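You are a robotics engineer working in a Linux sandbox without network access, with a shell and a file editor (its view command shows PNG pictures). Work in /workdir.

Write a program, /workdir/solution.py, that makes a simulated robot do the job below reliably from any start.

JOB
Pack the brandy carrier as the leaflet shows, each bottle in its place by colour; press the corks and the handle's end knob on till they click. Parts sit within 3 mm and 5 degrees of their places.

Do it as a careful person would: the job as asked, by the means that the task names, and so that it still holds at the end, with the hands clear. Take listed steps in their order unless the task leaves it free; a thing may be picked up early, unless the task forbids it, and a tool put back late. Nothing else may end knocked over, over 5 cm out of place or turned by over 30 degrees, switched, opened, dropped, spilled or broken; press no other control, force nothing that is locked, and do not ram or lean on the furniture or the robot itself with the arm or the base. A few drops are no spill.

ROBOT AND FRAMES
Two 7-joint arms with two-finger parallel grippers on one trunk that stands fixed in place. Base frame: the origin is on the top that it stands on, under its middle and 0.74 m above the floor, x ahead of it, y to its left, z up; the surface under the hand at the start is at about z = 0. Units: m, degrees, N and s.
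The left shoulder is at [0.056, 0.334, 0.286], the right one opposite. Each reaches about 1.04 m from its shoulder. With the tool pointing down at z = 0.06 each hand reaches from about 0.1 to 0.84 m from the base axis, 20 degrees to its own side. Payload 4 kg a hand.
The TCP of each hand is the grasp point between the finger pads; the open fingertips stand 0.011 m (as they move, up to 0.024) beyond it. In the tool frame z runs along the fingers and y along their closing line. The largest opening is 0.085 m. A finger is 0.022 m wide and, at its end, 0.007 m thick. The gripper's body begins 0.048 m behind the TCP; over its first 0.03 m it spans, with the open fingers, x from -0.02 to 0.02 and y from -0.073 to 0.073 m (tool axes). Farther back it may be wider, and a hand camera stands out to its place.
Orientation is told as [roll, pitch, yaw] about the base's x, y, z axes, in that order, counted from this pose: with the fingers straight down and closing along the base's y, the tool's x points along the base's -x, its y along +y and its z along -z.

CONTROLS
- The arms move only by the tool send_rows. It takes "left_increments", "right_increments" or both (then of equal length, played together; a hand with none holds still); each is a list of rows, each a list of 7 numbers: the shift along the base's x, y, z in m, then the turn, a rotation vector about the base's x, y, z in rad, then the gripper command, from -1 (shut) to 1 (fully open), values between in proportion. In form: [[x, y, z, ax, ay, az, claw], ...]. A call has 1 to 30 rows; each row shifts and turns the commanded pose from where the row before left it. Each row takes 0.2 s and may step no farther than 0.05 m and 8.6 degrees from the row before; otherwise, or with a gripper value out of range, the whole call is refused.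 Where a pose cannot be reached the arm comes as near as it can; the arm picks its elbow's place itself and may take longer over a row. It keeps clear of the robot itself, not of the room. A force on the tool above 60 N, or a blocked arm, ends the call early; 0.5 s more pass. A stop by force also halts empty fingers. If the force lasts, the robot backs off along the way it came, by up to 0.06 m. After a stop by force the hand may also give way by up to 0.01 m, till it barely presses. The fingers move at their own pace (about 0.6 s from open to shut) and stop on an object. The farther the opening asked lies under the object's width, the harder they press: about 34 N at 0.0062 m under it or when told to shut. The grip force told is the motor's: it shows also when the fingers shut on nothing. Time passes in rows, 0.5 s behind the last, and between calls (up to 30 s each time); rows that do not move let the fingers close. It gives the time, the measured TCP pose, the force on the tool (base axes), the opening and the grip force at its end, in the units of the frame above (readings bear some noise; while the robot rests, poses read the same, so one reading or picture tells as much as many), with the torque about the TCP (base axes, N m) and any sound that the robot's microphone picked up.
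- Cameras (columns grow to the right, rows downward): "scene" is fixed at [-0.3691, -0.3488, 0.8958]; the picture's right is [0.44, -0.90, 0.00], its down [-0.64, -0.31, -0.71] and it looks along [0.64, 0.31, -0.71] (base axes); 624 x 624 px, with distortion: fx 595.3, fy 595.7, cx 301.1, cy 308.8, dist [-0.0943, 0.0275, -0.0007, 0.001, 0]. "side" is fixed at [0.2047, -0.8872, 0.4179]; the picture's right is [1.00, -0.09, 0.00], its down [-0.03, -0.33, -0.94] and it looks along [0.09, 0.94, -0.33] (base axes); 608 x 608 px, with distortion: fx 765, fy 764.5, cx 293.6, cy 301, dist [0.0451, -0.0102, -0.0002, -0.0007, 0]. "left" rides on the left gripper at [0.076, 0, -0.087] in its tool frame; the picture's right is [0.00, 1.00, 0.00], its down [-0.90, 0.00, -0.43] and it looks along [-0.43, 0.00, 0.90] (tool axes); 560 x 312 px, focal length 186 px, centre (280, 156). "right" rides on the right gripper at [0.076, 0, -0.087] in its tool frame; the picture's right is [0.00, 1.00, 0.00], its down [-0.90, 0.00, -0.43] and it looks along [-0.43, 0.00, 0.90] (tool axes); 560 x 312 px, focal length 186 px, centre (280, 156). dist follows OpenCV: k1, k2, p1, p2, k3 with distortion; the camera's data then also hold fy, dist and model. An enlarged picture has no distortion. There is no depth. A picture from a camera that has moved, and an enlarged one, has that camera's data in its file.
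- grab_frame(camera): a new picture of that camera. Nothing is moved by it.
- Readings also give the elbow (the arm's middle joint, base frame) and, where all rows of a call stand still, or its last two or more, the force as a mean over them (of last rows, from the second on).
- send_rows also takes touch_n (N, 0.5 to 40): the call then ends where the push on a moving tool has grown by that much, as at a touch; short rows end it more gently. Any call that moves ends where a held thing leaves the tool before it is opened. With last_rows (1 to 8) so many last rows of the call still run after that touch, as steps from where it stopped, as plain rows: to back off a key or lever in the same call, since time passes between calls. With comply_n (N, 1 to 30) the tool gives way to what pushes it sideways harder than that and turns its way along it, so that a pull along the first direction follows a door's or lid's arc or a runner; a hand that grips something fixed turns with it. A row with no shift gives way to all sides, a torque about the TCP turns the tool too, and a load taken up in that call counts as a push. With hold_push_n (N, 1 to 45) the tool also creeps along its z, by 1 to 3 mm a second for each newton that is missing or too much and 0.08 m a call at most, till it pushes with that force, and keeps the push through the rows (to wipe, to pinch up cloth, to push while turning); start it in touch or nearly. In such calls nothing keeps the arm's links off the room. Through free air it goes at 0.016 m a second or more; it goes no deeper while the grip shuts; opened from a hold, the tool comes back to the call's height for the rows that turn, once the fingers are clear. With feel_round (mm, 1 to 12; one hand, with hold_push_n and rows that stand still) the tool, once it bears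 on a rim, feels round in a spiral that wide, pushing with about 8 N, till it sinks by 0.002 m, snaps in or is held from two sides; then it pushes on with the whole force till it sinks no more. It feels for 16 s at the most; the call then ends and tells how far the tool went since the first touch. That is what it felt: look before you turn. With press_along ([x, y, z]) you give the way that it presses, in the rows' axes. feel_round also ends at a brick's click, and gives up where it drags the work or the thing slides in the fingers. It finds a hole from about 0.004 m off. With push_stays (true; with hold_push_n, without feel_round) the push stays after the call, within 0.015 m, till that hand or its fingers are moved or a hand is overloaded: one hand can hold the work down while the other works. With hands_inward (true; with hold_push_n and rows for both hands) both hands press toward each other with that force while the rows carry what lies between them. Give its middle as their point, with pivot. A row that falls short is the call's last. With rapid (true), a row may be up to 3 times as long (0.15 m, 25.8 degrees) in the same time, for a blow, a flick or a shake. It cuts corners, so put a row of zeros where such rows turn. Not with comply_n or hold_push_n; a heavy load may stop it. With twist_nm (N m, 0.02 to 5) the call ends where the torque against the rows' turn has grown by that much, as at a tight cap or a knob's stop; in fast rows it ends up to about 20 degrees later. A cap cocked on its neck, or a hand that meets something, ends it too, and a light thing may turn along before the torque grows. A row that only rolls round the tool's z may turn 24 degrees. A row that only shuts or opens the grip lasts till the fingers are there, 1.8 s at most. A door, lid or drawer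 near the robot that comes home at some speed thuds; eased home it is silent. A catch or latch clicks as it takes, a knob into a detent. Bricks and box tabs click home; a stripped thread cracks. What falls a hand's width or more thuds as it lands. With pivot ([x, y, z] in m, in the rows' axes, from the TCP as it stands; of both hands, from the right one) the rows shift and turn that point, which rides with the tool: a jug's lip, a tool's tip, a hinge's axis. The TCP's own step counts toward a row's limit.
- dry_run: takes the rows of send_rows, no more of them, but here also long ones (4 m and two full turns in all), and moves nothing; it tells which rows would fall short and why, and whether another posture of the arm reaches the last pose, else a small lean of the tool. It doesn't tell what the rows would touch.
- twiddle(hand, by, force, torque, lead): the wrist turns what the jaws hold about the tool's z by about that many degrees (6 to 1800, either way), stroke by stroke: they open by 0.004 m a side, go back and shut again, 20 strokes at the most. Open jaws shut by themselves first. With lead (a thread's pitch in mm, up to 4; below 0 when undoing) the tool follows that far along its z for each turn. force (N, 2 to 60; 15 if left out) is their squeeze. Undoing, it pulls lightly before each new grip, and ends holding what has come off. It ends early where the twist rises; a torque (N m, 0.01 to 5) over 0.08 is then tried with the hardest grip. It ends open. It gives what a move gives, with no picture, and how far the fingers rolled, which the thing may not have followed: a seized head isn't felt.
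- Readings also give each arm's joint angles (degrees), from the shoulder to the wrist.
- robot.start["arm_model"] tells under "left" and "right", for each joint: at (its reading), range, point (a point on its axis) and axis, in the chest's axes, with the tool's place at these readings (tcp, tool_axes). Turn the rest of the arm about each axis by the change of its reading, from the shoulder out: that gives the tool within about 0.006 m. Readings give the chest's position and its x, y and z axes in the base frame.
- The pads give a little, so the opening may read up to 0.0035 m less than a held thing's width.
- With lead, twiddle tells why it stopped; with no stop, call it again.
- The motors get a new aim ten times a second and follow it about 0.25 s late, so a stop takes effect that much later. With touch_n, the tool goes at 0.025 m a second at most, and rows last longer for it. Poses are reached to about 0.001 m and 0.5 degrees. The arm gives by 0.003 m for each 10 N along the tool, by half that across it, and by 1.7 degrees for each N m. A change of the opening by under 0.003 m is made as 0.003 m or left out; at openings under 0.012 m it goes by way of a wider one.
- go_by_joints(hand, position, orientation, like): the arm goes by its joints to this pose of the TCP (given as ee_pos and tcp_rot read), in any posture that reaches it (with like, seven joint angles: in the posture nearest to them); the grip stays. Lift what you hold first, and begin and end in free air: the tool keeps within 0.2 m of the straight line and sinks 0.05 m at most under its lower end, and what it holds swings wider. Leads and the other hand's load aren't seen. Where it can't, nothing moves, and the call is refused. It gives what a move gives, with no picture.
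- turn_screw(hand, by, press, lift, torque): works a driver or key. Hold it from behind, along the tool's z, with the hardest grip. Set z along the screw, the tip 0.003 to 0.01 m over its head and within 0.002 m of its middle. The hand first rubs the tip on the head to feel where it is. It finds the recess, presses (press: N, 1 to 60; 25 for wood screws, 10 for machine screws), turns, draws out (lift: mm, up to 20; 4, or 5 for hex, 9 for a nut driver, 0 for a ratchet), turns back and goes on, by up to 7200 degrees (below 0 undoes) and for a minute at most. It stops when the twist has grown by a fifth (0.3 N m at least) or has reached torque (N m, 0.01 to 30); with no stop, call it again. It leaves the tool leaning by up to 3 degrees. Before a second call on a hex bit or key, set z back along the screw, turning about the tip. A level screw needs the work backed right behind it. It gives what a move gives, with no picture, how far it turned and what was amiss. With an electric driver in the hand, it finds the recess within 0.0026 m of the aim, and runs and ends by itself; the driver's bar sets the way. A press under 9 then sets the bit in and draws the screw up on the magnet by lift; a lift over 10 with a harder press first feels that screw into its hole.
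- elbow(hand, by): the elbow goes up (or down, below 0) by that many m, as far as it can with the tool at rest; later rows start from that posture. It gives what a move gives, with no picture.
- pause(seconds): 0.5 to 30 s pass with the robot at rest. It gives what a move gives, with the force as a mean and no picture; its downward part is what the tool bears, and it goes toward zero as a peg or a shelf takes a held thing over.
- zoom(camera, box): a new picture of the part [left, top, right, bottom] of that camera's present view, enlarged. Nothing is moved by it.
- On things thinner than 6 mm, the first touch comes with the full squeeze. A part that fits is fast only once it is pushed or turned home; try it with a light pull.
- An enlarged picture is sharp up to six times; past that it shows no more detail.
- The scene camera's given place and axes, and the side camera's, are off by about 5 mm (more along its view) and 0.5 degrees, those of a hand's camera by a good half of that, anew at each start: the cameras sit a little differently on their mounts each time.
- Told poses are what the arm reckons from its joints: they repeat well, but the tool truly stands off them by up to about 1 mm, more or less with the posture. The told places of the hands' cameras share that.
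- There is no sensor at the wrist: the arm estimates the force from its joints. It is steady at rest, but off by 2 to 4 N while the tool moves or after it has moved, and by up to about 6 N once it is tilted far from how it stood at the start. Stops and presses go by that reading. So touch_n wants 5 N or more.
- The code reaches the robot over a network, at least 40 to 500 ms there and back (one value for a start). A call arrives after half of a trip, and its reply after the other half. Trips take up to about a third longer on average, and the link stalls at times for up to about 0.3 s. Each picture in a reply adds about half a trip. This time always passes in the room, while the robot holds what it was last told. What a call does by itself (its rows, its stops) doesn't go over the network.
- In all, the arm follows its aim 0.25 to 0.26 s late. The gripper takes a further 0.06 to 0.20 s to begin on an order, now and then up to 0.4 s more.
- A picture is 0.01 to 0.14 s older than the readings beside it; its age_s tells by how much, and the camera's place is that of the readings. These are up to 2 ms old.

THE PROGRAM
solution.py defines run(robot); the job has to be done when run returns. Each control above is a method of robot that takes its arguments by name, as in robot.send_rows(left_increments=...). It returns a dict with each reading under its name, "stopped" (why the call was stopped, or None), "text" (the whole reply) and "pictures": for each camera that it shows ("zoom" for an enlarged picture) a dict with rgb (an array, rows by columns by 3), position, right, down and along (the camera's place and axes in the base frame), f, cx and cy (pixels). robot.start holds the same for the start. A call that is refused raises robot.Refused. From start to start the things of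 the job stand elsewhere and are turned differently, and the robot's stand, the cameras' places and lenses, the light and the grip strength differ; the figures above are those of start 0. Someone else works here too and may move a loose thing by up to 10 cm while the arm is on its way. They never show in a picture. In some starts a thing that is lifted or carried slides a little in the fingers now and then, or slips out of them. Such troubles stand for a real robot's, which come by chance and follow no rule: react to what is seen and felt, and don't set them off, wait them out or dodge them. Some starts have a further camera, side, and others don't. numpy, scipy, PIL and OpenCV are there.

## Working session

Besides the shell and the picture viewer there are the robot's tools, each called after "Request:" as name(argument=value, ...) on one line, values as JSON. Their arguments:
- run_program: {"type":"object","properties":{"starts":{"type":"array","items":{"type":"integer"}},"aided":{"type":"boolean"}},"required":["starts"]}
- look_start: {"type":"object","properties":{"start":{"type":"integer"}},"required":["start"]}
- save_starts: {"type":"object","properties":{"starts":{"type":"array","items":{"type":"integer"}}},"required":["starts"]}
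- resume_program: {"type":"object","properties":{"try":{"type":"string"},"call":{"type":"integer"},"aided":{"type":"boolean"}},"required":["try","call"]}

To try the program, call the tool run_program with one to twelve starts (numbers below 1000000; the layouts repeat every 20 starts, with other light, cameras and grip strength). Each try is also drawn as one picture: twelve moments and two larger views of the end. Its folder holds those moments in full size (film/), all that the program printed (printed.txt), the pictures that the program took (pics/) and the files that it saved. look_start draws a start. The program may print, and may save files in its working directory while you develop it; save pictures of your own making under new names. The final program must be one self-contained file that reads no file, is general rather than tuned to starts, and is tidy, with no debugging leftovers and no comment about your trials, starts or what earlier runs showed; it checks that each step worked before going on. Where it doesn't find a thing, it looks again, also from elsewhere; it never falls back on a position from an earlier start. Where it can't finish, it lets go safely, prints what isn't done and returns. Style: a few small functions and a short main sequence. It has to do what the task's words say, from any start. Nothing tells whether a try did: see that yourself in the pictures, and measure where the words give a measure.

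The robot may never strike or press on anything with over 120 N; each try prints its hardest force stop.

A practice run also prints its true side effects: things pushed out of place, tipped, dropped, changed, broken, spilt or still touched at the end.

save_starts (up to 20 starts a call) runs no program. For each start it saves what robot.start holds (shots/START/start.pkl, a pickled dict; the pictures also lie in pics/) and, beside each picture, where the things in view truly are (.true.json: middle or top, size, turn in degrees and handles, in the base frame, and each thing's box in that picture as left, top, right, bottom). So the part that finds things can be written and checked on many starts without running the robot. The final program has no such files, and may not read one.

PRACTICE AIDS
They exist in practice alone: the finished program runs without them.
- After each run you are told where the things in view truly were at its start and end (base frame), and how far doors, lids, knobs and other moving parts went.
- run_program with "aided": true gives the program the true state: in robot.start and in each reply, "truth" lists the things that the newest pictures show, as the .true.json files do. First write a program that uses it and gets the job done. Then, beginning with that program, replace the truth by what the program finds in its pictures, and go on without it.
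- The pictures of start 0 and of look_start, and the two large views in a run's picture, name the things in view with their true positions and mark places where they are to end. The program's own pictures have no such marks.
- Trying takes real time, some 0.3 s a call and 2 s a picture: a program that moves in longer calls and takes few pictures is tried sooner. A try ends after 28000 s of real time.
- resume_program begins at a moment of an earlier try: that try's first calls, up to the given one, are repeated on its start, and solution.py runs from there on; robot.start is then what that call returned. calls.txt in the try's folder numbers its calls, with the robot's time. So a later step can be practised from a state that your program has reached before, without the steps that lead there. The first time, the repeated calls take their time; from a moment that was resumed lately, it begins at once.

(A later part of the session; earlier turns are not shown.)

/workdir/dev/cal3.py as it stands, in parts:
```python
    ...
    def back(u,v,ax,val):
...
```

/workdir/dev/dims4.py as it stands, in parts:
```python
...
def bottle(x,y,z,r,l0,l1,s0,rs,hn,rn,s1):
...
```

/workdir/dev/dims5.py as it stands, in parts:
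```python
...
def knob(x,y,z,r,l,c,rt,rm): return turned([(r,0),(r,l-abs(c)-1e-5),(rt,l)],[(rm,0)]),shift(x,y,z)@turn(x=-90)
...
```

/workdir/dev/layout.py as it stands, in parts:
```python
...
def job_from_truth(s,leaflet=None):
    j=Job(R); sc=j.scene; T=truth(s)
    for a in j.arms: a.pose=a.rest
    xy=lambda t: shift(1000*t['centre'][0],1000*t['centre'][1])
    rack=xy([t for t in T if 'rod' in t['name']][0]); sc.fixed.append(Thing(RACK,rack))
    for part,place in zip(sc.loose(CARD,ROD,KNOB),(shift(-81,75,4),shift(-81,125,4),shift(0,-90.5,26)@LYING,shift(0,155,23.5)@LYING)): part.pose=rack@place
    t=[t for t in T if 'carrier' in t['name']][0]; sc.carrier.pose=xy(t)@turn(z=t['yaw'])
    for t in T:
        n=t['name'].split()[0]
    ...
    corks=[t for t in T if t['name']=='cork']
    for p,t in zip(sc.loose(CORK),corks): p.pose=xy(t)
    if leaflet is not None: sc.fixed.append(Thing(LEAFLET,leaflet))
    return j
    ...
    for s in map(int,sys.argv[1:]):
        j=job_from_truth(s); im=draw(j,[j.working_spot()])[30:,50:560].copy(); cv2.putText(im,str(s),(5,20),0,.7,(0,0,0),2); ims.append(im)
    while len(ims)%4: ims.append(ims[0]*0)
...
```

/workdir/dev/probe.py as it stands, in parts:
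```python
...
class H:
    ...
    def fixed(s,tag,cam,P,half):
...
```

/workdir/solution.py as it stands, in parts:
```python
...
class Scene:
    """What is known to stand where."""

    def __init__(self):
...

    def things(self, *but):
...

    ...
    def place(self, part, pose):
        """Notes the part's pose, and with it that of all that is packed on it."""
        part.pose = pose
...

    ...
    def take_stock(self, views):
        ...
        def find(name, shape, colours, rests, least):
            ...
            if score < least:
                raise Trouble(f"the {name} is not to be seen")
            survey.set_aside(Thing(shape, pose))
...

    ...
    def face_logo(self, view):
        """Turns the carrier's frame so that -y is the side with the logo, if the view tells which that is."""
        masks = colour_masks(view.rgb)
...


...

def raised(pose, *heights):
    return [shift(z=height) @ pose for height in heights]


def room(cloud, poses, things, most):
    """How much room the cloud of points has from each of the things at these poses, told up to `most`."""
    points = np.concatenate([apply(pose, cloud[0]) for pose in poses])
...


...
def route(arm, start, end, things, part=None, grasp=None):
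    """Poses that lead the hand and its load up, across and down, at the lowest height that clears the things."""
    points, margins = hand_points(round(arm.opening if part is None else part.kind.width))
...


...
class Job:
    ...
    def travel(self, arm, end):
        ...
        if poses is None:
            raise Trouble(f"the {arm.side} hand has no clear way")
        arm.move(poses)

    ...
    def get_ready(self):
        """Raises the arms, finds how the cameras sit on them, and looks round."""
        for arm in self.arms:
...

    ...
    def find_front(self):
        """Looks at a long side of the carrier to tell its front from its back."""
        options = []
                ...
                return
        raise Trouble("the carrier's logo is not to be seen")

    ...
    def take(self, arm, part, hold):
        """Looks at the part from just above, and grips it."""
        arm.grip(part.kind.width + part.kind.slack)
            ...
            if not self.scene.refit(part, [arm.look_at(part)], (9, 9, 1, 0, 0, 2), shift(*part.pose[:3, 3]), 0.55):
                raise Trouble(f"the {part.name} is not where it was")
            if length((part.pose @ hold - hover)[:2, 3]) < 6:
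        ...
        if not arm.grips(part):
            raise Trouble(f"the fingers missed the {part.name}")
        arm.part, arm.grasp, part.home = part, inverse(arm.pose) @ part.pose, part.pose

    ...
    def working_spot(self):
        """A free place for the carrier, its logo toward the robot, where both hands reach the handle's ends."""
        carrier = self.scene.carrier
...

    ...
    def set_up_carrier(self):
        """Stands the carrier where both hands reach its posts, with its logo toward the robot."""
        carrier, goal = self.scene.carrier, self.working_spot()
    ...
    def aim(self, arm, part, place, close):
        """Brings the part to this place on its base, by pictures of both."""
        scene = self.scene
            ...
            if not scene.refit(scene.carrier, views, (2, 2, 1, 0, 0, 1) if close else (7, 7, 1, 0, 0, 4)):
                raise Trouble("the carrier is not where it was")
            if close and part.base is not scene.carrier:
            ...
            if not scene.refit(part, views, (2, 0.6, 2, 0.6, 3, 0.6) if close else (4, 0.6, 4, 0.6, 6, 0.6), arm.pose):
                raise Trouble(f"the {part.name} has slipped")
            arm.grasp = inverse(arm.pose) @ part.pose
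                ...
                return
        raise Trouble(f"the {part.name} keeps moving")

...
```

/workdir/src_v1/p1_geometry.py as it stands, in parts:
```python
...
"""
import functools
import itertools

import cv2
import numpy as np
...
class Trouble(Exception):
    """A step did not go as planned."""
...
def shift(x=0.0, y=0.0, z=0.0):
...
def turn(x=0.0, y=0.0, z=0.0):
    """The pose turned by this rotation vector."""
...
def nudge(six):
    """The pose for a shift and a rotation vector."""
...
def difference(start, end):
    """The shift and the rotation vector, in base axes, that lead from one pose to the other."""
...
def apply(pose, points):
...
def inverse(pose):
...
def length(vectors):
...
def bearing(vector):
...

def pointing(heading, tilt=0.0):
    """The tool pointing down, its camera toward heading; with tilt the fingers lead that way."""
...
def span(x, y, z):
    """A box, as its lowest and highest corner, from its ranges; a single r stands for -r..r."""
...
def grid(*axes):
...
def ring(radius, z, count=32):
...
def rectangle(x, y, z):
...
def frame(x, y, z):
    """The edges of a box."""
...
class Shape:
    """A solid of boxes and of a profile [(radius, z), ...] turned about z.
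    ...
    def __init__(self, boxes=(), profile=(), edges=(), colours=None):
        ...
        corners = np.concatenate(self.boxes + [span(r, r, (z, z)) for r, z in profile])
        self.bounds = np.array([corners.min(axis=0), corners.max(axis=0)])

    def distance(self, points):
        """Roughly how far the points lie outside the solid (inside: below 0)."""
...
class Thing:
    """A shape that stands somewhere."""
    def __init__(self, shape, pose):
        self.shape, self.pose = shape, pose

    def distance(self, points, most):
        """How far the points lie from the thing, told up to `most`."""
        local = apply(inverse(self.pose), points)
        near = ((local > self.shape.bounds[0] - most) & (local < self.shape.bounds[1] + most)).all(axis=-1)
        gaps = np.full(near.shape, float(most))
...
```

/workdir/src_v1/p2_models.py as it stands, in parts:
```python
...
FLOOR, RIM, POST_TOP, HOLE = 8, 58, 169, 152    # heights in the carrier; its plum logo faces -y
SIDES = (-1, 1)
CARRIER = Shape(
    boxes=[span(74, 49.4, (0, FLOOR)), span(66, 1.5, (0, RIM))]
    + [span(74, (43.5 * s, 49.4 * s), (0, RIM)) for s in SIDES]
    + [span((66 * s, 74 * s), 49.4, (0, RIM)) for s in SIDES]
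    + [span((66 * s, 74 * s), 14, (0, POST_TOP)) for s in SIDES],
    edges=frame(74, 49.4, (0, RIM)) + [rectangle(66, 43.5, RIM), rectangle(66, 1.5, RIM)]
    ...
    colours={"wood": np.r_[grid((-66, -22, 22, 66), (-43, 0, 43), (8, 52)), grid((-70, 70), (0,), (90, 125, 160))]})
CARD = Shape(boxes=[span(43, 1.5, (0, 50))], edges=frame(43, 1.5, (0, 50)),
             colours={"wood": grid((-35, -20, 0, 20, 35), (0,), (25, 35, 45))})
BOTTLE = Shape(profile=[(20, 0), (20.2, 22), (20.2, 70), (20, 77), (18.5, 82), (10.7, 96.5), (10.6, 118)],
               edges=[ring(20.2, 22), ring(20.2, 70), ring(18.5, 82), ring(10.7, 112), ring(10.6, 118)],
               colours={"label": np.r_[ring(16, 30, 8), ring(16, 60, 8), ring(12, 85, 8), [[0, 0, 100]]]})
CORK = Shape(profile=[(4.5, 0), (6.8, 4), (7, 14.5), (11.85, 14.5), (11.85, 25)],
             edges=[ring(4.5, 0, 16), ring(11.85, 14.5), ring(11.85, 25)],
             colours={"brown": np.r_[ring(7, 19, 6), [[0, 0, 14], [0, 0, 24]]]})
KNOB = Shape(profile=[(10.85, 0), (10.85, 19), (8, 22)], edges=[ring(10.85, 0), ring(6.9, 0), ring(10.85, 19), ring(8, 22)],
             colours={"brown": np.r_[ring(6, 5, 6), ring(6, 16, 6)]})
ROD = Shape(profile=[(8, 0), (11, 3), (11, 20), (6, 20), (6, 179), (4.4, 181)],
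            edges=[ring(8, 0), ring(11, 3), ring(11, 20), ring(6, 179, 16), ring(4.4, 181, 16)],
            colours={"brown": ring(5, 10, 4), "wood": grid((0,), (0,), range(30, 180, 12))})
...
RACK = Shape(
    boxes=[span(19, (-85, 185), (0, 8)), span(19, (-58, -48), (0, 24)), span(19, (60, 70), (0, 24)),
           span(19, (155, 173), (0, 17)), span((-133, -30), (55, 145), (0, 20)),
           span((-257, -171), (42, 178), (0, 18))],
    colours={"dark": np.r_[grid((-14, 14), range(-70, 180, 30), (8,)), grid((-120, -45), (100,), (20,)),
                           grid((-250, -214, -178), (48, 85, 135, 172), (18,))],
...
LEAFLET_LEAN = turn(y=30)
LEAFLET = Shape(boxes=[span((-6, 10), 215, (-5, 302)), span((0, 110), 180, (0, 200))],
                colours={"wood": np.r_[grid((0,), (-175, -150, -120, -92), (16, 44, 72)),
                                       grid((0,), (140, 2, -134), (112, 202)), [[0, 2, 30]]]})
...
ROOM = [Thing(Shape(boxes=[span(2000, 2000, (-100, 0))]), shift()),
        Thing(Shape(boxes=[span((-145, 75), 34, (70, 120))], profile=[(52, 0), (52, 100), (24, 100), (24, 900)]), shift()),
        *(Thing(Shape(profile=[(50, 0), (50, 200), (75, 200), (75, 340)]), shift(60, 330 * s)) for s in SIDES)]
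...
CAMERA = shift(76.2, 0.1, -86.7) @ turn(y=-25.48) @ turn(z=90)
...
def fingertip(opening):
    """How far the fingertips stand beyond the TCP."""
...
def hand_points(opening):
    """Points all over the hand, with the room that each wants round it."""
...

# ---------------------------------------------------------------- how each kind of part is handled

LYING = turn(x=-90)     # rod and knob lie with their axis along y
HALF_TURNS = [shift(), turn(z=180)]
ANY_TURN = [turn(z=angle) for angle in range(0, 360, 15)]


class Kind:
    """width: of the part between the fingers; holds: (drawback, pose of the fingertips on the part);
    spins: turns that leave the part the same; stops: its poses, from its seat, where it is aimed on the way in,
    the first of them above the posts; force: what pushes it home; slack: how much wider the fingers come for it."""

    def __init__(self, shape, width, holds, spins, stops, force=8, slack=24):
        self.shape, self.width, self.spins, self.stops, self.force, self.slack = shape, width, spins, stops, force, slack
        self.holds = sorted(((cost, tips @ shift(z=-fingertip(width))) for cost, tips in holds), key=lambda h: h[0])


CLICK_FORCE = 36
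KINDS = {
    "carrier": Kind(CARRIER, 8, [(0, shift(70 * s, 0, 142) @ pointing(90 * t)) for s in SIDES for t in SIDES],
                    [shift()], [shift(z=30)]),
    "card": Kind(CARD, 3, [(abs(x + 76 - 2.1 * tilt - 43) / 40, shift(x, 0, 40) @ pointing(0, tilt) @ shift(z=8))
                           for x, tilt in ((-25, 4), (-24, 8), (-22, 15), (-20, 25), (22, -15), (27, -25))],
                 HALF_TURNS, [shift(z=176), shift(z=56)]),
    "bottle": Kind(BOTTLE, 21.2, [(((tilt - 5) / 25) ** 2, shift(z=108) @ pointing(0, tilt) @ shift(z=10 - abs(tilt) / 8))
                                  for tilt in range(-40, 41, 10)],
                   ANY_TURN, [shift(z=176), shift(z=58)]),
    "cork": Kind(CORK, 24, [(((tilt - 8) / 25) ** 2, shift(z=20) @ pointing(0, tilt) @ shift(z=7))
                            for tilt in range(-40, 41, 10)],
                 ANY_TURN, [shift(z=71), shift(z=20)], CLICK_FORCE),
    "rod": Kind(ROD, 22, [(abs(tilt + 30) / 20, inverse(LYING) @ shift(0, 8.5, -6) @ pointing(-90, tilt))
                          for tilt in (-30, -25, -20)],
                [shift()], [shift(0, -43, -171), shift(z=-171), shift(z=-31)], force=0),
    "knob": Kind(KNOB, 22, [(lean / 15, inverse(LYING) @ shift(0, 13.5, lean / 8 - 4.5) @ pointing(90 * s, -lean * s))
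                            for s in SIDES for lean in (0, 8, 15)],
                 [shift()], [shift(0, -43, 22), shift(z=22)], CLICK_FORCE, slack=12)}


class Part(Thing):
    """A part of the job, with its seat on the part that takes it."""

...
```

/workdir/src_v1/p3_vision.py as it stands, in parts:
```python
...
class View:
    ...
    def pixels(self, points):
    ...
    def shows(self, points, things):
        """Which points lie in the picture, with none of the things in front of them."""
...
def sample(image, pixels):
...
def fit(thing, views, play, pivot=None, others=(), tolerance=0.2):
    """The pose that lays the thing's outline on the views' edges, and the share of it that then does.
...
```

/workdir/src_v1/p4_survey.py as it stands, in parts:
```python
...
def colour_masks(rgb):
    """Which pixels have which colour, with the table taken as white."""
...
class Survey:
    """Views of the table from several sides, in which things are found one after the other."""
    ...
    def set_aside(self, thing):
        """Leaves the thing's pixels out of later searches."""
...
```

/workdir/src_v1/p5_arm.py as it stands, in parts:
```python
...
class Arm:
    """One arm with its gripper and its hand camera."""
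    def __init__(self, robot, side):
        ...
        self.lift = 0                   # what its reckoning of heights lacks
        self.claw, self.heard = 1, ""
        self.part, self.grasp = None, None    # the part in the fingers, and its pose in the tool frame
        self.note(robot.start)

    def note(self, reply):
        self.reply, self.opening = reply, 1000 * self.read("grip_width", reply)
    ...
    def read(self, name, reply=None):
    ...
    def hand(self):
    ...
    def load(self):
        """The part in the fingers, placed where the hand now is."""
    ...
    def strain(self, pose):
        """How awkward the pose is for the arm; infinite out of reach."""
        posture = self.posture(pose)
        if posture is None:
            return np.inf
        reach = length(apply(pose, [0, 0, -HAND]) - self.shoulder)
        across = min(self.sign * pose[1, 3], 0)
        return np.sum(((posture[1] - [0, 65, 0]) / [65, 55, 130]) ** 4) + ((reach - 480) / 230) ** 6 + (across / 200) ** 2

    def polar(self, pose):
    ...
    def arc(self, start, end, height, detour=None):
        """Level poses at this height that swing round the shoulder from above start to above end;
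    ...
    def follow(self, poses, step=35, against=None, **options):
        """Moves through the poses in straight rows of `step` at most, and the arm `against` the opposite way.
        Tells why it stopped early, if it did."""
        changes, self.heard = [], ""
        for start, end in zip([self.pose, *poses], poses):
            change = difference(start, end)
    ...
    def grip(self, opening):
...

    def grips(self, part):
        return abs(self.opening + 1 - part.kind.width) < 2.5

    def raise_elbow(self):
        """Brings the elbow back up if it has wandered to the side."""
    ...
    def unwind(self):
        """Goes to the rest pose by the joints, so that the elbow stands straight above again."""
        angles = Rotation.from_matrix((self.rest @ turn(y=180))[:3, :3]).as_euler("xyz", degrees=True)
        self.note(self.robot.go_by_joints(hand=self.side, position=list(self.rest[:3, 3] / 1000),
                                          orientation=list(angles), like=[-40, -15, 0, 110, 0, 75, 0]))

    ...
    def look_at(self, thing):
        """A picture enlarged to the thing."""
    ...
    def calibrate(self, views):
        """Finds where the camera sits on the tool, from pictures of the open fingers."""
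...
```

```bash
cd /workdir; python3 - <<'EOF'
import re
p='src/p1_geometry.py'; s=open(p).read()
s=s.replace("import functools\nimport itertools\n","import functools\nimport itertools\nfrom collections import namedtuple\n")
s=s.replace('''        self.bounds = np.array([corners.min(axis=0), corners.max(axis=0)])
''','''        self.bounds = np.array([corners.min(axis=0), corners.max(axis=0)])
        self.middle = self.bounds.mean(axis=0)
''')
s=s.replace('''        self.shape, self.pose = shape, pose

    def distance''','''        self.shape, self.pose = shape, pose

    def middle(self):
        return apply(self.pose, self.shape.middle)

    def distance''')
s=s.replace('''def pointing(''','''def raised(pose, *heights):
    return [shift(z=height) @ pose for height in heights]


def pointing(''')
open(p,'w').write(s)

p='src/p2_models.py'; s=open(p).read()
s=s.replace('''CARD = Shape(boxes=[span(43, 1.5, (0, 50))], edges=frame(43, 1.5, (0, 50)),
''','''CARD = Shape(boxes=[span(43, 1.5, (0, 50))],
             edges=[rectangle(43, 1.5, 50), *(grid((43 * s,), np.linspace(-1.2, 1.2, 16), (50,)) for s in SIDES)],
''')
s=s.replace("ring(6, 179, 16), ring(4.4, 181, 16)]","ring(6, 179, 72), ring(4.4, 181, 16)]")
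s=s[:s.index("# ---------------------------------------------------------------- how each kind")]
s+='''# ---------------------------------------------------------------- how each kind of part is handled

HALF_TURNS = [shift(), turn(z=180)]
ANY_TURN = [turn(z=angle) for angle in range(0, 360, 15)]
ALONG_Y = turn(z=90) @ turn(y=90)       # as rod and knob lie on the rail

Hold = namedtuple("Hold", "drawback width pose")


def hold(drawback, width, place, tilt=0, depth=0, aside=0):
    """A way to hold a part: the tool leans by tilt, and its fingertips reach `depth` past this place on the part."""
    return Hold(drawback, width, place @ pointing(0, tilt) @ shift(aside, 0, depth - fingertip(width)))


def resting(shape, tilt, spacing=20):
    """The poses, one for each heading, in which the shape rests on the origin with its axis tilted so."""
    pose = turn(y=tilt) @ shift(*-shape.middle)
    pose = shift(z=-apply(pose, shape.skin(3))[:, 2].min()) @ pose
    return [turn(z=heading) @ pose for heading in range(0, 360, spacing if tilt % 180 else 360)]


# holds:  how the fingers may take it, and slack: how much wider they come for it;
# spins:  turns that leave it the same, and tilts: those of its axis at which it rests on the table;
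# above:  its pose, counted from its seat, from where it comes down;
# legs:   the runs of such poses that lead it home, each of them aimed anew;
# beyond: how far past its seat it is pushed to feel it; clicks: whether it is then pressed on.
Kind = namedtuple("Kind", "shape holds slack spins tilts above legs beyond clicks", defaults=((), 6, False))

CORNER_FIRST = [shift(x, 0, z) @ turn(y=tilt)
                for x, z, tilt in ((-2, 58, 3), (-2, 50, 3), (2, 49.5, 3), (2.5, 44, 3), (2, 38, 0), (2, 0, 0))]
KINDS = {
    "carrier": Kind(CARRIER, [hold(0, 8, shift(70 * s, 0, 142) @ turn(z=90 * t)) for s in SIDES for t in SIDES],
                    24, [shift()], (), shift(z=30)),
    "card": Kind(CARD, [hold(abs(tilt - 6) / 15, 3, shift(x, 0, 40), tilt, 8)
                        for x, tilt in ((-22, 4), (-22, 8), (-20, 15), (-18, 25), (10, -15), (15, -25))],
                 24, HALF_TURNS, (), shift(z=176), [CORNER_FIRST]),
    "bottle": Kind(BOTTLE, [*(hold(((tilt - 5) / 25) ** 2, 21.2, shift(z=108), tilt, 10 - abs(tilt) / 8)
                              for tilt in range(-40, 41, 10)),
                            *(hold(3, 40.4, shift(z=58), tilt * s, 10) for tilt in (45, 90) for s in SIDES)],
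                   24, ANY_TURN, (0, 90), shift(z=176), [[shift(z=58), shift()]]),
    "cork": Kind(CORK, [*(hold(((tilt - 8) / 25) ** 2, 24, shift(z=20), tilt, 7 - abs(tilt) / 11)
                          for tilt in (-45, *range(-40, 41, 10), 45)),
                        *(hold(2, 24, shift(z=20), tilt * s, 5) for tilt in (65, 90) for s in SIDES),
                        *(hold(2, 24, shift(z=20), 135 * s, 0.5, -6 * s) for s in SIDES)],
                 24, ANY_TURN, (0, 64.3, 90, 180), shift(z=71), [[shift(z=20), shift()]], clicks=True),
    "rod": Kind(ROD, [hold(abs(tilt + 120) / 20 + (7 - depth) / 2, 22, shift(z=8.5 - depth / 2), tilt, depth)
                      for depth in (7, 4) for tilt in (-120, -115, -110)],
                24, HALF_TURNS, (91.8,), shift(43, 0, -171),
                [[shift(z=start), shift(z=end)] for start, end in ((-171, -153), (-153, -31), (-31, -13), (-13, 0))],
                beyond=0),
    "knob": Kind(KNOB, [hold(abs(tilt - 90) / 15, 22, shift(z=13.5), tilt * s, max(4.5 - abs(tilt - 90) / 8, 2))
                        for tilt in (90, 82, 75, 45, 135) for s in SIDES],
                 12, ANY_TURN, (90, 0, 180), shift(43, 0, 22), [[shift(z=22), shift()]], beyond=2, clicks=True)}


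class Part(Thing):
    """A part of the job, with its seat on the part that takes it. Its pose is None while it is not known."""

    def __init__(self, name, base=None, seat=None):
        self.name, self.kind, self.base, self.seat = name, KINDS[name.split()[-1]], base, seat
        super().__init__(self.kind.shape, None)
        self.colours = {name.split()[0] if colour == "label" else colour: points
                        for colour, points in self.shape.colours.items()}
        self.packed = self.clicked = False
        self.home = None        # where it was last taken from
        self.handler = None     # the arm that put it in, and that tool's pose counted from its seat

    def goal(self):
        return self.base.pose @ self.seat

    def way_in(self):
        """The direction in which it goes home."""
        return self.goal()[:3, 2] * -np.sign(self.kind.legs[0][0][2, 3])

    def done(self):
        return self.packed and self.clicked >= self.kind.clicks


def leaflet_steps(carrier):
    """The parts in the leaflet's order: cards, back row, front row, corks, rod, knob."""
    cells = zip(("red", "black", "blue", "purple", "yellow", "green"), grid((22.5, -22.5), (-45, 0, 45)))
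    bottles = [Part(f"{colour} bottle", carrier, shift(x, y, FLOOR)) for colour, (y, x) in cells]
    return [*(Part(f"{side} card", carrier, shift(22.5 * s, 0, FLOOR) @ turn(z=90))
              for side, s in zip(("left", "right"), SIDES)),
            *bottles,
            *(Part(f"{bottle.name}'s cork", bottle, shift(z=105.5)) for bottle in bottles),
            Part("handle rod", carrier, shift(94.5, 0, HOLE) @ turn(y=-90)),
            Part("end knob", carrier, shift(-74, 0, HOLE) @ turn(y=-90))]
'''
open(p,'w').write(s)

p='src/p5_arm.py'; s=open(p).read()
s=s.replace('''        self.claw, self.heard = 1, ""
        self.part, self.grasp = None, None    # the part in the fingers, and its pose in the tool frame
''','''        self.claw, self.heard = 1, ""
        self.part = self.hold = None    # the part in the fingers and how it was taken
        self.grasp = None               # its pose in the tool frame
        self.mishaps = []               # poses at which something went wrong
''')
s=s.replace('''        """How awkward the pose is for the arm; infinite out of reach."""
        posture = self.posture(pose)
        if posture is None:
            return np.inf
''','''        """How awkward the pose is for the arm; infinite out of reach, or unless the fingers close level and from above."""
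        posture = self.posture(pose) if abs(pose[2, 1]) < 0.06 and pose[2, 2] < -0.66 else None
        if posture is None:
            return np.inf
''')
s=s.replace('''        return np.sum(((posture[1] - [0, 65, 0]) / [65, 55, 130]) ** 4) + ((reach - 480) / 230) ** 6 + (across / 200) ** 2
''','''        return (np.sum(((posture[1] - [0, 65, 0]) / [65, 55, 130]) ** 4) + ((reach - 480) / 230) ** 6 + (across / 200) ** 2
                + sum(4 * np.exp(-length(difference(pose, bad) / np.repeat([100, 25], 3)) ** 2) for bad in self.mishaps))
''')
s=s.replace('''        changes, self.heard = [], ""
''','''        changes = []
''')
s=s.replace('''    def grips(self, part):
        return abs(self.opening + 1 - part.kind.width) < 2.5
''','''    def grips(self):
        """Whether the fingers stand as wide as the part that they should hold."""
        return self.part is not None and max(self.hold.width - 3.5, 1.2) < self.opening < self.hold.width + 1.5
''')
s=s.replace('''        """Goes to the rest pose by the joints, so that the elbow stands straight above again."""
''','''        """Rises and goes to the rest pose by the joints, so that the elbow stands straight above again."""
        self.follow(raised(self.pose, self.rest[2, 3] - self.pose[2, 3]))
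''')
s=s.replace('''orientation=list(angles), like=[-40, -15, 0, 110, 0, 75, 0]))''','''orientation=list(angles), like=[-40, -15, 0, 110, 0, 75, 0]))''')
open(p,'w').write(s)
EOF
cat > src/p6_scene.py <<'EOF'


# ---------------------------------------------------------------- what stands where

LOGO = grid(range(-14, 15, 4), (-49.6,), range(16, 41, 4))
YAWS = [turn(z=angle) for angle in range(0, 180, 4)]


class Scene:
    """What is known to stand where."""

    def __init__(self):
        self.fixed, self.carrier = list(ROOM), Part("carrier")
        self.parts = leaflet_steps(self.carrier)
        self.rod, self.knob = self.parts[-2:]

    def things(self, *but):
        return [thing for thing in (*self.fixed, self.carrier, *self.parts) if thing.pose is not None and thing not in but]

    def place(self, part, pose):
        """Notes the part's pose, and with it that of all that is packed on it."""
        part.pose = pose
        for other in self.parts:
            if other.packed and other.base is part:
                self.place(other, other.goal())

    def refit(self, part, views, *plays, pivot=None, least=0.4):
        """Corrects the part's pose from these views, if they show it there. A later, wider play must fit clearly better."""
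        fits = [fit(part, views, play, pivot, self.things(part, ROOM[0])) for play in plays]
        pose, share = fits[np.argmax([share - 0.1 * index for index, (_, share) in enumerate(fits)])]
        if share >= least:
            self.place(part, pose)
        return share >= least

    def recognise(self, part, views):
        """Tells from close views how the part lies near its noted place; forgets that place if it is not there."""
        x, y, _ = part.middle()
        others, pivot = self.things(part, ROOM[0]), shift(x, y)
        fits = [fit(part, views, (8, 8, 6, 4, 4, 4), shift(*part.middle()), others)]
        fits += [fit(Thing(part.shape, pivot @ rest), views, (14, 14, 1, 0, 0, 12), pivot, others)
                 for tilt in part.kind.tilts for rest in resting(part.shape, tilt)]
        pose, share = max(fits, key=lambda found: found[1])
        part.pose = pose if share > 0.5 else None

    def take_stock(self, views, but=None):
        """Finds the carrier, the loose bottles and corks and whatever is lost in views from above."""
        survey, first = Survey(views), self.carrier.pose is None

        def find(name, shape, rests, least):
            pose, score = survey.find(shape.colours, rests)
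            if score < least:
                raise Trouble(f"the {name} is not to be seen")
            survey.set_aside(Thing(shape, pose))
            return pose

        for thing in self.fixed[1:]:
            survey.set_aside(thing)
        if first:
            rack = find("rack", RACK, [shift()], 0.4)
            offered = shift(-81, 72, 4), shift(-81, 122, 4), shift(0, -93.5, 26) @ ALONG_Y, shift(0, 152, 23.5) @ ALONG_Y
            for part, place in zip([*self.parts[:2], self.rod, self.knob], offered):
                part.pose = rack @ place
        for part in self.parts:
            if part.shape in (BOTTLE, CORK) and not part.packed and part is not but:
                part.pose = None
            elif part.pose is not None and not part.packed:
                survey.set_aside(part)
        pose = find("carrier", CARRIER, YAWS, 0.35)
        if first:
            leans = [turn(z=angle) @ LEAFLET_LEAN for angle in range(-60, 91, 4)]
            self.fixed += [Thing(RACK, rack @ shift(y=-3)), Thing(LEAFLET, find("leaflet", LEAFLET, leans, 0.15))]
        self.place(self.carrier, pose if first or pose[:3, 0] @ self.carrier.pose[:3, 0] > 0 else pose @ turn(z=180))
        self.refit(self.carrier, views, (8, 8, 0, 0, 0, 8), least=0.2)
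        for part in self.parts:
            if part.packed:
                survey.set_aside(part)
        for part in self.parts:
            if part.pose is None:
                part.pose = survey.find_loose(part)

    def face_logo(self, view):
        """Turns the carrier's frame so that -y is the side with the logo, if the view tells which that is."""
        masks = colour_masks(view.rgb)
        for near, far in itertools.permutations(HALF_TURNS):
            points = apply(self.carrier.pose @ near, LOGO)
            if view.shows(points, self.things() + view.hand).mean() > 0.8:
                purple, wood = (sample(masks[colour].astype(np.float32), view.pixels(points)[None]).mean()
                                for colour in ("purple", "wood"))
                if purple > 0.2 or wood > 0.85:
                    self.carrier.pose = self.carrier.pose @ (near if purple > 0.2 else far)
                    return True
        return False


# ---------------------------------------------------------------- planning grips and ways

RELEASE_BY = 10     # how much wider than a part the fingers stand to leave it

Move = namedtuple("Move", "cost arm hold spin goal", defaults=[None] * 4)


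def room(cloud, poses, things, most):
    """How much room the cloud of points has from each of the things at these poses, told up to `most`."""
    points = np.concatenate([apply(pose, cloud[0]) for pose in poses])
    margins = np.tile(cloud[1], len(poses))
    return np.array([min((thing.distance(points, most + margins.max()) - margins).min(), most) for thing in things])


def easiest(arm, choices, opening, things):
    """Of lists of poses, each left upward from its last, the one with the least strain, crowding and hindered sight;
    as its cost and its index."""
    best, cloud = (np.inf, None), hand_points(round(opening))
    for strain, index in sorted((max(map(arm.strain, poses)), index) for index, poses in enumerate(choices)):
        if strain >= best[0]:
            break
        *_, last = poses = choices[index]
        gaps = room(cloud, poses + raised(last, 15, 35, 65, 110), things, 12)
        sight = np.linspace(apply(last, CAMERA[:3, 3]), apply(last, [12, 0, 0]), 30)
        cost = (strain + 3 * np.sum((1 - gaps / 12) ** 2) + 6 * np.sum(np.maximum(1 - gaps / 4, 0))
                + 3 * any(thing.distance(sight, 3).min() < 3 for thing in things))
        if gaps.min() > 0.5 and cost < best[0]:
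            best = cost, index
    return best


def route(arm, start, end, things, part=None, hold=None):
    """Poses that lead the hand and its load up, across and down, at the lowest height that clears the things."""
    points, margins = hand_points(round(arm.opening if part is None else hold.width))
    if part is not None:
        points = np.r_[points, apply(inverse(hold.pose), part.shape.skin(10))]
    cloud = points, np.r_[margins, np.zeros(len(points) - len(margins))]
    least = max(min(start[2, 3], end[2, 3]), 210 if part is None else min(end[2, 3], 310))
    for height, detour in itertools.product(np.arange(least, 460, 20), (None, 300, 420, 540)):
        poses = arm.arc(start, end, height, detour)
        if all(map(arm.posture, poses)) and room(cloud, poses, things, 15).min() >= 14:
            return [poses[0], *poses, poses[-1], end]
    return None


class Planner:
    """Chooses the arm, the hold and the place for the next move of a part."""

    def __init__(self, scene, arms, part):
        self.scene, self.arms, self.part, self.things = scene, arms, part, scene.things(part)

    def reaches(self, places, arms, slack):
        """For each arm and hold that can have the part at these places: the cost, the part's spin, and the places."""
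        kind, found = self.part.kind, {}
        for arm, (number, hold) in itertools.product(arms, enumerate(kind.holds)):
            choices = [[place @ spin @ hold.pose for place in places] for spin in kind.spins]
            cost, index = easiest(arm, choices, hold.width + slack, self.things)
            if index is not None:
                found[arm, number] = cost + hold.drawback / 2, kind.spins[index], places
        return found

    def standing(self, pose):
        return self.reaches(raised(pose, 180, 45, 0), self.arms, self.part.kind.slack)

    def link(self, picks, puts):
        """The cheapest move that joins one of the picks to one of the puts."""
        for key in sorted((key for key in picks if key in puts), key=lambda key: picks[key][0] + puts[key][0]):
            arm, hold = key[0], self.part.kind.holds[key[1]]
            (cost, turned, starts), (more, spin, ends) = picks[key], puts[key]
            pick, put = starts[-1] @ turned @ hold.pose, ends[0] @ spin @ hold.pose
            if route(arm, arm.rest, pick, self.things) and route(arm, pick, put, self.things, self.part, hold):
                return Move(cost + more, arm, hold._replace(pose=turned @ hold.pose), spin @ inverse(turned), ends[-1])
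        return Move(np.inf)

    def free_places(self):
        """Poses in which the part could rest for a while, on free spots that both arms reach."""
        spots = grid(range(240, 621, 40), range(-280, 321, 40), (10,))
        gaps = np.min([thing.distance(spots, 130) for thing in self.things[1:]], axis=0)
        costs = 6 * (1 - gaps / 130) ** 2 + length((spots - (400, 0, 10)) / 250) ** 2
        for _ in range(3):
            x, y, _ = spot = spots[costs.argmin()]
            costs[length(spots - spot) < 120] = np.inf
            for tilt in self.part.kind.tilts:
                if tilt == 0 or abs(tilt - 90) < 5:
                    yield from (shift(x, y, 3) @ rest for rest in resting(self.part.shape, tilt, 45))

    def move_to(self, goal, arms):
        """The move to the goal; or first to a free place, where no one hold suits both ends."""
        kind = self.part.kind
        picks = self.standing(self.part.pose)
        puts = self.reaches([goal @ place for place in (kind.above, *itertools.chain(*kind.legs), shift())], arms, RELEASE_BY)
        best = self.link(picks, puts)
        least = sum(min((end[0] for end in ends.values()), default=np.inf) for ends in (picks, puts))
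        for place in self.free_places():
            if best.cost <= least + 6:
                break
            there = self.standing(place)
            first = self.link(picks, there)
            cost = first.cost + min(self.link(there, puts).cost, least + 40)
            if cost < best.cost:
                best = first._replace(cost=cost)
        if best.cost == np.inf:
            raise Trouble(f"there is no room to move the {self.part.name}")
        return best

    def working_spot(self):
        """A free place for the carrier, its logo toward the robot, where both hands reach the handle's ends."""
        carrier, skin = self.scene.carrier, CARRIER.skin(15)

        def drawback(pose):
            gaps = np.array([thing.distance(apply(pose, skin), 110).min() for thing in self.things[1:]])
            strain = max(min(max(arm.strain(pose @ part.seat @ place @ spin @ hold.pose) for place in (part.kind.above, shift()))
                             for hold in part.kind.holds[:3] for spin in HALF_TURNS)
                         for arm, part in zip(self.arms, (self.scene.knob, self.scene.rod))) if gaps.min() > 12 else np.inf
            return (strain + np.sum((1 - gaps / 110) ** 3) + length((pose[:2, 3] - (350, 70)) / (150, 300)) ** 2
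                    + length((pose - carrier.pose)[:2, 3]) / 300)

        return min((shift(x, y) @ turn(z=-90) for x, y in grid(range(240, 561, 20), range(-160, 321, 20))), key=drawback)
EOF
cat >> src/p4_survey.py <<'EOF'

    def find_loose(self, part):
        """The pose of a part that rests on the table, its usual way up unless another fits clearly better; or None."""
        finds = [self.find(part.colours, resting(part.shape, tilt)) for tilt in part.kind.tilts]
        pose, score = max(finds, key=lambda found: found[1] + 0.15 * (found is finds[0]), default=(None, 0))
        if score < 0.2:
            return None
        self.set_aside(Thing(part.shape, pose))
        return pose
EOF
cat > src/p7_job.py <<'EOF'


# ---------------------------------------------------------------- the steps

LOOKOUTS = [(260, 490, 40, 10), (360, 280, 0, 15), (340, 50, -125, 15), (480, 60, -10, 5)]   # left hand: x, y, heading, tilt
FINGERS_BOX = [150, 167, 410, 312]
SHUT_TIPS = grid(np.linspace(-11, 11, 12), (0,), fingertip(0) - np.linspace(0, 16, 9))
TOUCH, PRESS = 7, 36    # N
TRIES = 7


class Job:
    def __init__(self, robot):
        self.robot, self.arms, self.scene = robot, [Arm(robot, "left"), Arm(robot, "right")], Scene()
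        self.rounds = 0     # how often it has looked round

    # ---- getting about

    def travel(self, arm, end):
        """Takes the hand over all that is in the way to this pose."""
        other, change = self.arms[arm is self.arms[0]], difference(arm.pose, end)
        near = length(change[:2]) < 15 and length(change[3:]) < 8
        poses = [end] if near else route(arm, arm.pose, end, self.scene.things(arm.part) + other.hand(), arm.part, arm.hold)
        if poses is None:
            raise Trouble(f"the {arm.side} hand has no clear way")
        arm.move(poses)

    def park(self, but=None):
        for arm in self.arms[::-1]:
            if arm is not but and length(arm.pose[:3, 3] - arm.rest[:3, 3]) > 10:
                self.travel(arm, arm.rest)
                arm.raise_elbow()

    def lookouts(self, arm):
        """Takes the hand to one lookout over the table after the other; each round they lie a little elsewhere."""
        self.park(but=arm)
        aside = (0, 1, -1)[self.rounds % 3]
        for x, y, heading, tilt in LOOKOUTS:
            self.travel(arm, shift(x + 25 * aside, y * arm.sign, 380) @ pointing((heading + 15 * aside) * arm.sign, tilt))
            yield

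    def vantages(self, choices):
        """Takes each hand in turn to the easiest of these lists of poses, the better hand first."""
        options = [(*easiest(arm, choices, 85, self.scene.things()), arm) for arm in self.arms]
        for _, index, arm in sorted((option for option in options if option[1] is not None), key=lambda option: option[0]):
            self.park(but=arm)
            self.travel(arm, choices[index][0])
            yield arm, choices[index]

    # ---- looking

    def get_ready(self, _):
        """Raises the arms, finds how the cameras sit on them, and looks round."""
        for arm in self.arms:
            arm.unwind()
        for arm in self.arms:
            views = []
            for _ in self.lookouts(arm):
                views.append(arm.view(FINGERS_BOX))
                if len(views) > 1 and arm.calibrate(views) > 0.7:
                    break
        self.look_round()

    def look_round(self, but=None):
        views = [arm.view() for arm in self.arms[::-1] for _ in self.lookouts(arm)]
        self.rounds += 1
        self.scene.take_stock(views, but)

    def find_front(self, carrier):
        """Looks at a long side of the carrier to tell its front from its back."""
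        eyes = [carrier.pose @ half @ shift(0, -230, 400) for half in HALF_TURNS]
        choices = [[eye @ pointing(heading, 12) @ shift(*-CAMERA[:3, 3])] for eye in eyes for heading in range(-210, 31, 30)]
        for arm, _ in self.vantages(choices):
            view = arm.look_at(carrier)
            if self.scene.refit(carrier, [view], (5, 5, 1, 0, 0, 3)) and self.scene.face_logo(view):
                return
        raise Trouble("the carrier's logo is not to be seen")

    def examine(self, part):
        """Looks closely, from two sides, where a loose part is thought to be."""
        size = max(length(part.shape.bounds[1] - part.shape.bounds[0]) / 2, 30)
        region, eye = Thing(Shape(boxes=[span(size, size, 20)]), shift(*part.middle())), shift(*part.middle() + (0, 0, 110))
        choices = [[eye @ pointing(heading, tilt) @ shift(0, 40 * side, -size) for side in SIDES]
                   for heading in range(0, 360, 30) for tilt in (-25, -10, 5, 20)]
        for arm, poses in self.vantages(choices):
            views = []
            for pose in poses:
                arm.move([pose])
                views.append(arm.look_at(region))
            return self.scene.recognise(part, views)

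    def sight_carrier(self, views):
        if not self.scene.refit(self.scene.carrier, views, (2, 2, 1, 0, 0, 1), (8, 8, 1, 0, 0, 4), least=0.35):
            raise Trouble("the carrier is not where it was")

    def check(self, part):
        """Looks from just above whether the part sits in its place."""
        arm, tool = part.handler
        self.travel(arm, *raised(part.goal() @ tool, 45))
        views = [arm.look_at(self.scene.carrier), arm.look_at(part)]
        self.sight_carrier(views)
        arm.lift -= self.scene.carrier.pose[2, 3] / 2
        if not self.scene.refit(part, views, (2, 2, 2, 2, 2, 2), pivot=shift(*part.middle()), least=0.5):
            part.packed = part.clicked
            raise Trouble(f"the {part.name} does not sit in its place")

    # ---- taking and leaving

    def take(self, arm, part, hold):
        """Looks at the part from just above, and grips it."""
        self.park(but=arm)
        arm.grip(hold.width + part.kind.slack)
        arm.raise_elbow()
        for _ in range(3):
            hover, = raised(part.pose @ hold.pose, 45)
            self.travel(arm, hover)
            if not self.scene.refit(part, [arm.look_at(part)], (9, 9, 1, 0, 0, 3), pivot=shift(*part.middle()), least=0.55):
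                raise Trouble(f"the {part.name} is not where it was")
            if length((part.pose @ hold.pose - hover)[:2, 3]) < 6:
                break
        arm.follow(raised(part.pose @ hold.pose, 45, 45, 0), step=5, touch_n=TOUCH)
        off = difference(shift(), inverse(arm.pose) @ part.pose @ hold.pose)
        if length(off[:3]) > 3.5:
            raise Trouble(f"the fingers do not get round the {part.name}")
        arm.grip(0)
        part.home, arm.part, arm.hold = part.pose, part, hold
        arm.grasp = nudge(off * (1, 0, 1, 0, 1, 0)) @ inverse(hold.pose)    # the fingers centre what they close on
        if not arm.grips():
            raise Trouble(f"the fingers missed the {part.name}")

    def release(self, arm):
        arm.part = None
        arm.grip(arm.opening + RELEASE_BY)
        arm.follow(raised(arm.pose, 45), step=15)

    def set_down(self, arm, goal):
        part, end = arm.part, goal @ inverse(arm.grasp)
        self.travel(arm, *raised(end, 30))
        arm.follow(raised(end, -10), step=2, touch_n=TOUCH)
        self.release(arm)
        part.pose = goal if goal is part.home else shift(z=-apply(goal, part.shape.skin(3))[:, 2].min()) @ goal

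    def set_up_carrier(self, carrier):
        """Stands the carrier where both hands reach its posts, with its logo toward the robot."""
        planner = Planner(self.scene, self.arms, carrier)
        move = planner.move_to(planner.working_spot(), self.arms)
        self.take(move.arm, carrier, move.hold)
        self.set_down(move.arm, move.goal)
        self.sight_carrier([move.arm.look_at(carrier)])

    def fetch(self, part):
        """Takes the part in a hold that suits its seat, setting it down and taking it anew where that needs it."""
        arms = {self.scene.rod: self.arms[1:], self.scene.knob: self.arms[:1]}.get(part, self.arms)
        for _ in range(3):
            if part.pose is None:
                raise Trouble(f"the {part.name} is not to be seen")
            move = Planner(self.scene, self.arms, part).move_to(part.goal(), arms)
            self.take(move.arm, part, move.hold)
            if np.allclose(move.goal, part.goal()):
                return move.arm, move.spin
            self.set_down(move.arm, move.goal @ move.spin)
        raise Trouble(f"no hold suits the {part.name}")

    # ---- putting together

    def aim(self, arm, part, place):
        """Brings the part to this place on its base, by pictures of both."""
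        scene = self.scene
        for _ in range(4):
            views = [arm.look_at(scene.carrier), arm.look_at(part)]
            self.sight_carrier(views)
            if part.base is not scene.carrier:
                scene.refit(part.base, views, (1, 1, 0.3, 0, 0, 0))
            if not scene.refit(part, views, (0.5, 0.4, 0.5, 0.4, 0.5, 0.4), (6, 0.4, 6, 0.4, 8, 0.4), pivot=arm.pose):
                raise Trouble(f"the {part.name} has slipped")
            arm.grasp = inverse(arm.pose) @ part.pose
            miss = length(apply(part.pose - part.base.pose @ place, part.shape.bounds)).max()
            arm.move([part.base.pose @ place @ inverse(arm.grasp)], step=10)
            if miss < 4:
                return
        raise Trouble(f"the {part.name} keeps moving")

    def advance(self, arm, part, leg, spin, beyond):
        """Aims the part and takes it along one leg of its way in; where it sticks, tries again a little aside."""
        for aside in (0, 0), (1.5, 0), (-1.5, 0), (0, 1.5), (0, -1.5):
            start, *places = (part.seat @ shift(*aside) @ place @ spin for place in leg)
            arm.move([part.base.pose @ start @ inverse(arm.grasp)], step=5, touch_n=TOUCH)
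            self.aim(arm, part, start)
            way = [part.base.pose @ place @ inverse(arm.grasp) for place in places]
            arm.follow([*way[:-1], shift(*beyond * part.way_in()) @ way[-1]], step=2.5, touch_n=TOUCH)
            if not arm.grips():
                raise Trouble(f"the {part.name} has left the fingers")
            if (way[-1] - arm.pose)[:3, 3] @ part.way_in() < (7 if part.kind.clicks else 4):
                return
        raise Trouble(f"the {part.name} does not go in")

    def insert(self, arm, part, spin):
        """Carries the part over the carrier and puts it in its seat; on trouble it comes back out the same way."""
        def tool(place):
            return part.goal() @ place @ spin @ inverse(arm.grasp)

        kind = part.kind
        self.travel(arm, tool(kind.above))
        self.aim(arm, part, part.seat @ kind.above @ spin)
        if part is self.scene.knob:
            self.poise(self.scene.rod)
        arm.heard = ""
        try:
            for leg in kind.legs:
                self.advance(arm, part, leg, spin, kind.beyond if leg is kind.legs[-1] else 0)
        except Trouble:
            if arm.grips():
                arm.follow([tool(kind.legs[0][0]), tool(kind.above)], step=5)
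            raise
        part.packed, part.clicked, part.handler = True, "snap" in arm.heard, (arm, inverse(part.goal()) @ tool(shift()))
        self.release(arm)

    def poise(self, part):
        """Checks the part, and sets the shut fingers that put it in against its back."""
        self.check(part)
        (arm, tool), way = part.handler, part.way_in()
        arm.grip(0)
        tool = part.goal() @ tool
        tips, ends = apply(tool, SHUT_TIPS), apply(part.goal(), part.shape.bounds * (0, 0, 1))
        tool = shift(*ends[np.argmin(ends @ way)] - tips[tips @ way > np.max(tips @ way) - 1.5].mean(axis=0)) @ tool
        arm.move(raised(shift(*-9 * way) @ tool, 30, 0), step=5, touch_n=TOUCH)
        arm.follow([shift(*-way) @ tool], step=2, touch_n=TOUCH)
        return arm

    def press(self, part):
        """Presses the part on till it clicks; for the knob the other hand backs the rod."""
        backer = self.poise(self.scene.rod) if part is self.scene.knob else None
        arm, way = self.poise(part), part.way_in()
        arm.follow([shift(*16 * way) @ arm.pose], step=1 if backer else 2, against=backer, touch_n=PRESS)
        arm.follow([shift(*-12 * way) @ arm.pose], step=5, against=backer)
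        part.clicked = "snap" in arm.heard
        if not part.clicked:
            raise Trouble(f"the {part.name} has not clicked")

    def pack(self, part):
        if not part.packed:
            arm, spin = self.fetch(part)
            self.insert(arm, part, spin)
        if not part.done():
            self.press(part)
        self.check(part)

    # ---- when something goes wrong

    def let_go(self):
        """Puts back what a hand still holds, and takes both hands away."""
        for arm in sorted(self.arms, key=lambda arm: arm.part is not None):
            arm.follow([arm.pose])
            part = arm.part
            if part is None or arm.grips():
                arm.mishaps.append(arm.pose)
            if arm.grips():
                self.set_down(arm, part.home)
            elif part is not None:
                places = [part.home, part.goal()] if part.base else [part.home]
                arm.part, part.pose = None, min(places, key=lambda place: length((place - arm.pose)[:2, 3]))
            arm.grip(arm.opening + RELEASE_BY)
            arm.unwind()

    def recover(self, part):
        """Empties the hands and finds out anew where everything is."""
        self.let_go()
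        loose = part.base is not None and not part.packed
        if loose and part.pose is not None:
            self.examine(part)
        lost = part.pose is None
        self.look_round(but=part)
        if loose and lost and part.pose is not None:
            self.examine(part)

    def persist(self, step, part):
        """Does the step for the part; after trouble it looks again and tries again."""
        for arm in self.arms:
            arm.mishaps.clear()
        for attempt in range(TRIES):
            try:
                if attempt:
                    self.recover(part)
                return step(part)
            except (Trouble, self.robot.Refused) as trouble:
                print(f"Trouble: {trouble}")
        raise Trouble(f"gave up on the {part.name}")


def run(robot):
    job = Job(robot)
    carrier, parts = job.scene.carrier, job.scene.parts
    try:
        for step in job.get_ready, job.find_front, job.set_up_carrier:
            job.persist(step, carrier)
        for part in parts:
            job.persist(job.pack, part)
    except Trouble as trouble:
        print(f"Stopping: {trouble}. Not done:", ", ".join(part.name for part in parts if not part.done()))
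    job.let_go()
EOF
python3 - <<'EOF'
p='/workdir/dev/layout.py'; s=open(p).read()
s=s.replace("sc.loose(CARD,ROD,KNOB)","sc.parts[:2]+sc.parts[-2:]").replace("@LYING","@ALONG_Y").replace("sc.loose(CORK)","sc.parts[8:14]").replace("j.working_spot()","Planner(j.scene,j.arms,j.scene.carrier).working_spot()")
open(p,'w').write(s)
EOF
cat > dev/plan_test.py <<'EOF'
import sys; sys.path.insert(0,'/workdir/dev')
from layout import *
def P(pose): return f"{pose[:3,3].round()} h{bearing(pose[:2,1])+90:.0f} t{bearing([-pose[2,2],pose[2,0]]):.0f}"
LEAF=pickle.load(open('/workdir/tmp/leaf.pkl','rb'))
def do(j,part,verbose=True):
    sc=j.scene
    for k in range(3):
        t=time.time(); pl=Planner(sc,j.arms,part); goal=pl.working_spot() if part is sc.carrier else part.goal()
        try: m=pl.move_to(goal,{sc.rod:j.arms[1:],sc.knob:j.arms[:1]}.get(part,j.arms))
        except Trouble as e: print('  FAIL',e); break
        final=np.allclose(m.goal,goal)
        if verbose or not final or m.cost>12 or k: print(f"  {part.name[:6]+part.name[-5:]:11} {m.arm.side[0]} {P(part.pose@m.hold.pose)} -> {P(m.goal@m.spin@m.hold.pose)} c{m.cost:.1f} {time.time()-t:.1f}s", '' if final else 'VIA')
        if final: break
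        part.pose=shift(z=-3)@m.goal@m.spin
    else: print('  FAIL loops')
    part.pose=goal; part.packed=part is not sc.carrier
if __name__=='__main__':
  for s in map(int,sys.argv[2:]):
    j=job_from_truth(s,LEAF.get(s)); print('start',s); t0=time.time()
    for part in [j.scene.carrier]+j.scene.parts: do(j,part,sys.argv[1]=='v')
    print(f'  total {time.time()-t0:.0f}s')
EOF
export OMP_NUM_THREADS=1 OPENBLAS_NUM_THREADS=1; timeout 500 python3 -u dev/plan_test.py v 6
```

```text
start 6
  carrierrier l [204. -27. 166.] h191 t0 -> [460. 170. 166.] h0 t0 c0.4 4.8s 
  left c card l [ 296. -225.   60.] h0 t8 -> [436. 122.  64.] h0 t8 c4.2 0.9s 
  right  card l [ 296. -175.   60.] h0 t8 -> [436.  78.  64.] h0 t8 c3.5 1.2s 
  red boottle l [341. 205. 122.] h-30 t0 -> [482. 145. 130.] h-60 t0 c0.4 4.7s 
  black ottle l [343. -18. 122.] h-45 t0 -> [482. 100. 130.] h-45 t0 c0.1 3.8s 
  blue bottle l [259. 245. 124.] h-30 t-10 -> [484.  57. 132.] h60 t-10 c0.8 6.3s 
  purpleottle l [335. 346. 124.] h0 t-10 -> [436. 143. 132.] h240 t-10 c0.8 6.3s 
  yellowottle r [135. 255.  67.] h-30 t-45 -> [602. -89.  70.] h-75 t-45 c12.3 174.9s VIA
  yellowottle r [598. -81. 124.] h30 t10 -> [436.  98. 132.] h45 t10 c0.4 5.4s 
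  green ottle r [184. 170. 122.] h75 t0 -> [438.  55. 130.] h120 t0 c1.7 7.6s 
  red bo cork l [ 124. -188.   38.] h0 t0 -> [482. 145. 151.] h-60 t0 c2.3 10.3s 
  black  cork l [ 57. -70.  38.] h-75 t-20 -> [482.  93. 152.] h-90 t-20 c2.0 7.4s 
  blue b cork r [ 93. 123.  38.] h90 t0 -> [482.  55. 151.] h60 t0 c1.6 4.5s 
  purple cork l [444. -69.  38.] h0 t10 -> [435. 143. 152.] h45 t10 c1.2 4.4s 
  yellow cork l [288.  73.  38.] h-45 t0 -> [438. 100. 151.] h-45 t0 c1.3 4.5s 
  green  cork r [ 310. -315.   38.] h0 t-10 -> [435.  57. 152.] h135 t-10 c2.0 7.4s 
  handlee rod r [ 401. -394.   41.] h270 t-30 -> [460.   2. 167.] h270 t-30 c3.1 0.3s 
  end kn knob l [ 401. -132.   44.] h270 t-0 -> [460. 188. 172.] h270 t0 c7.4 0.6s 
  total 255s
```

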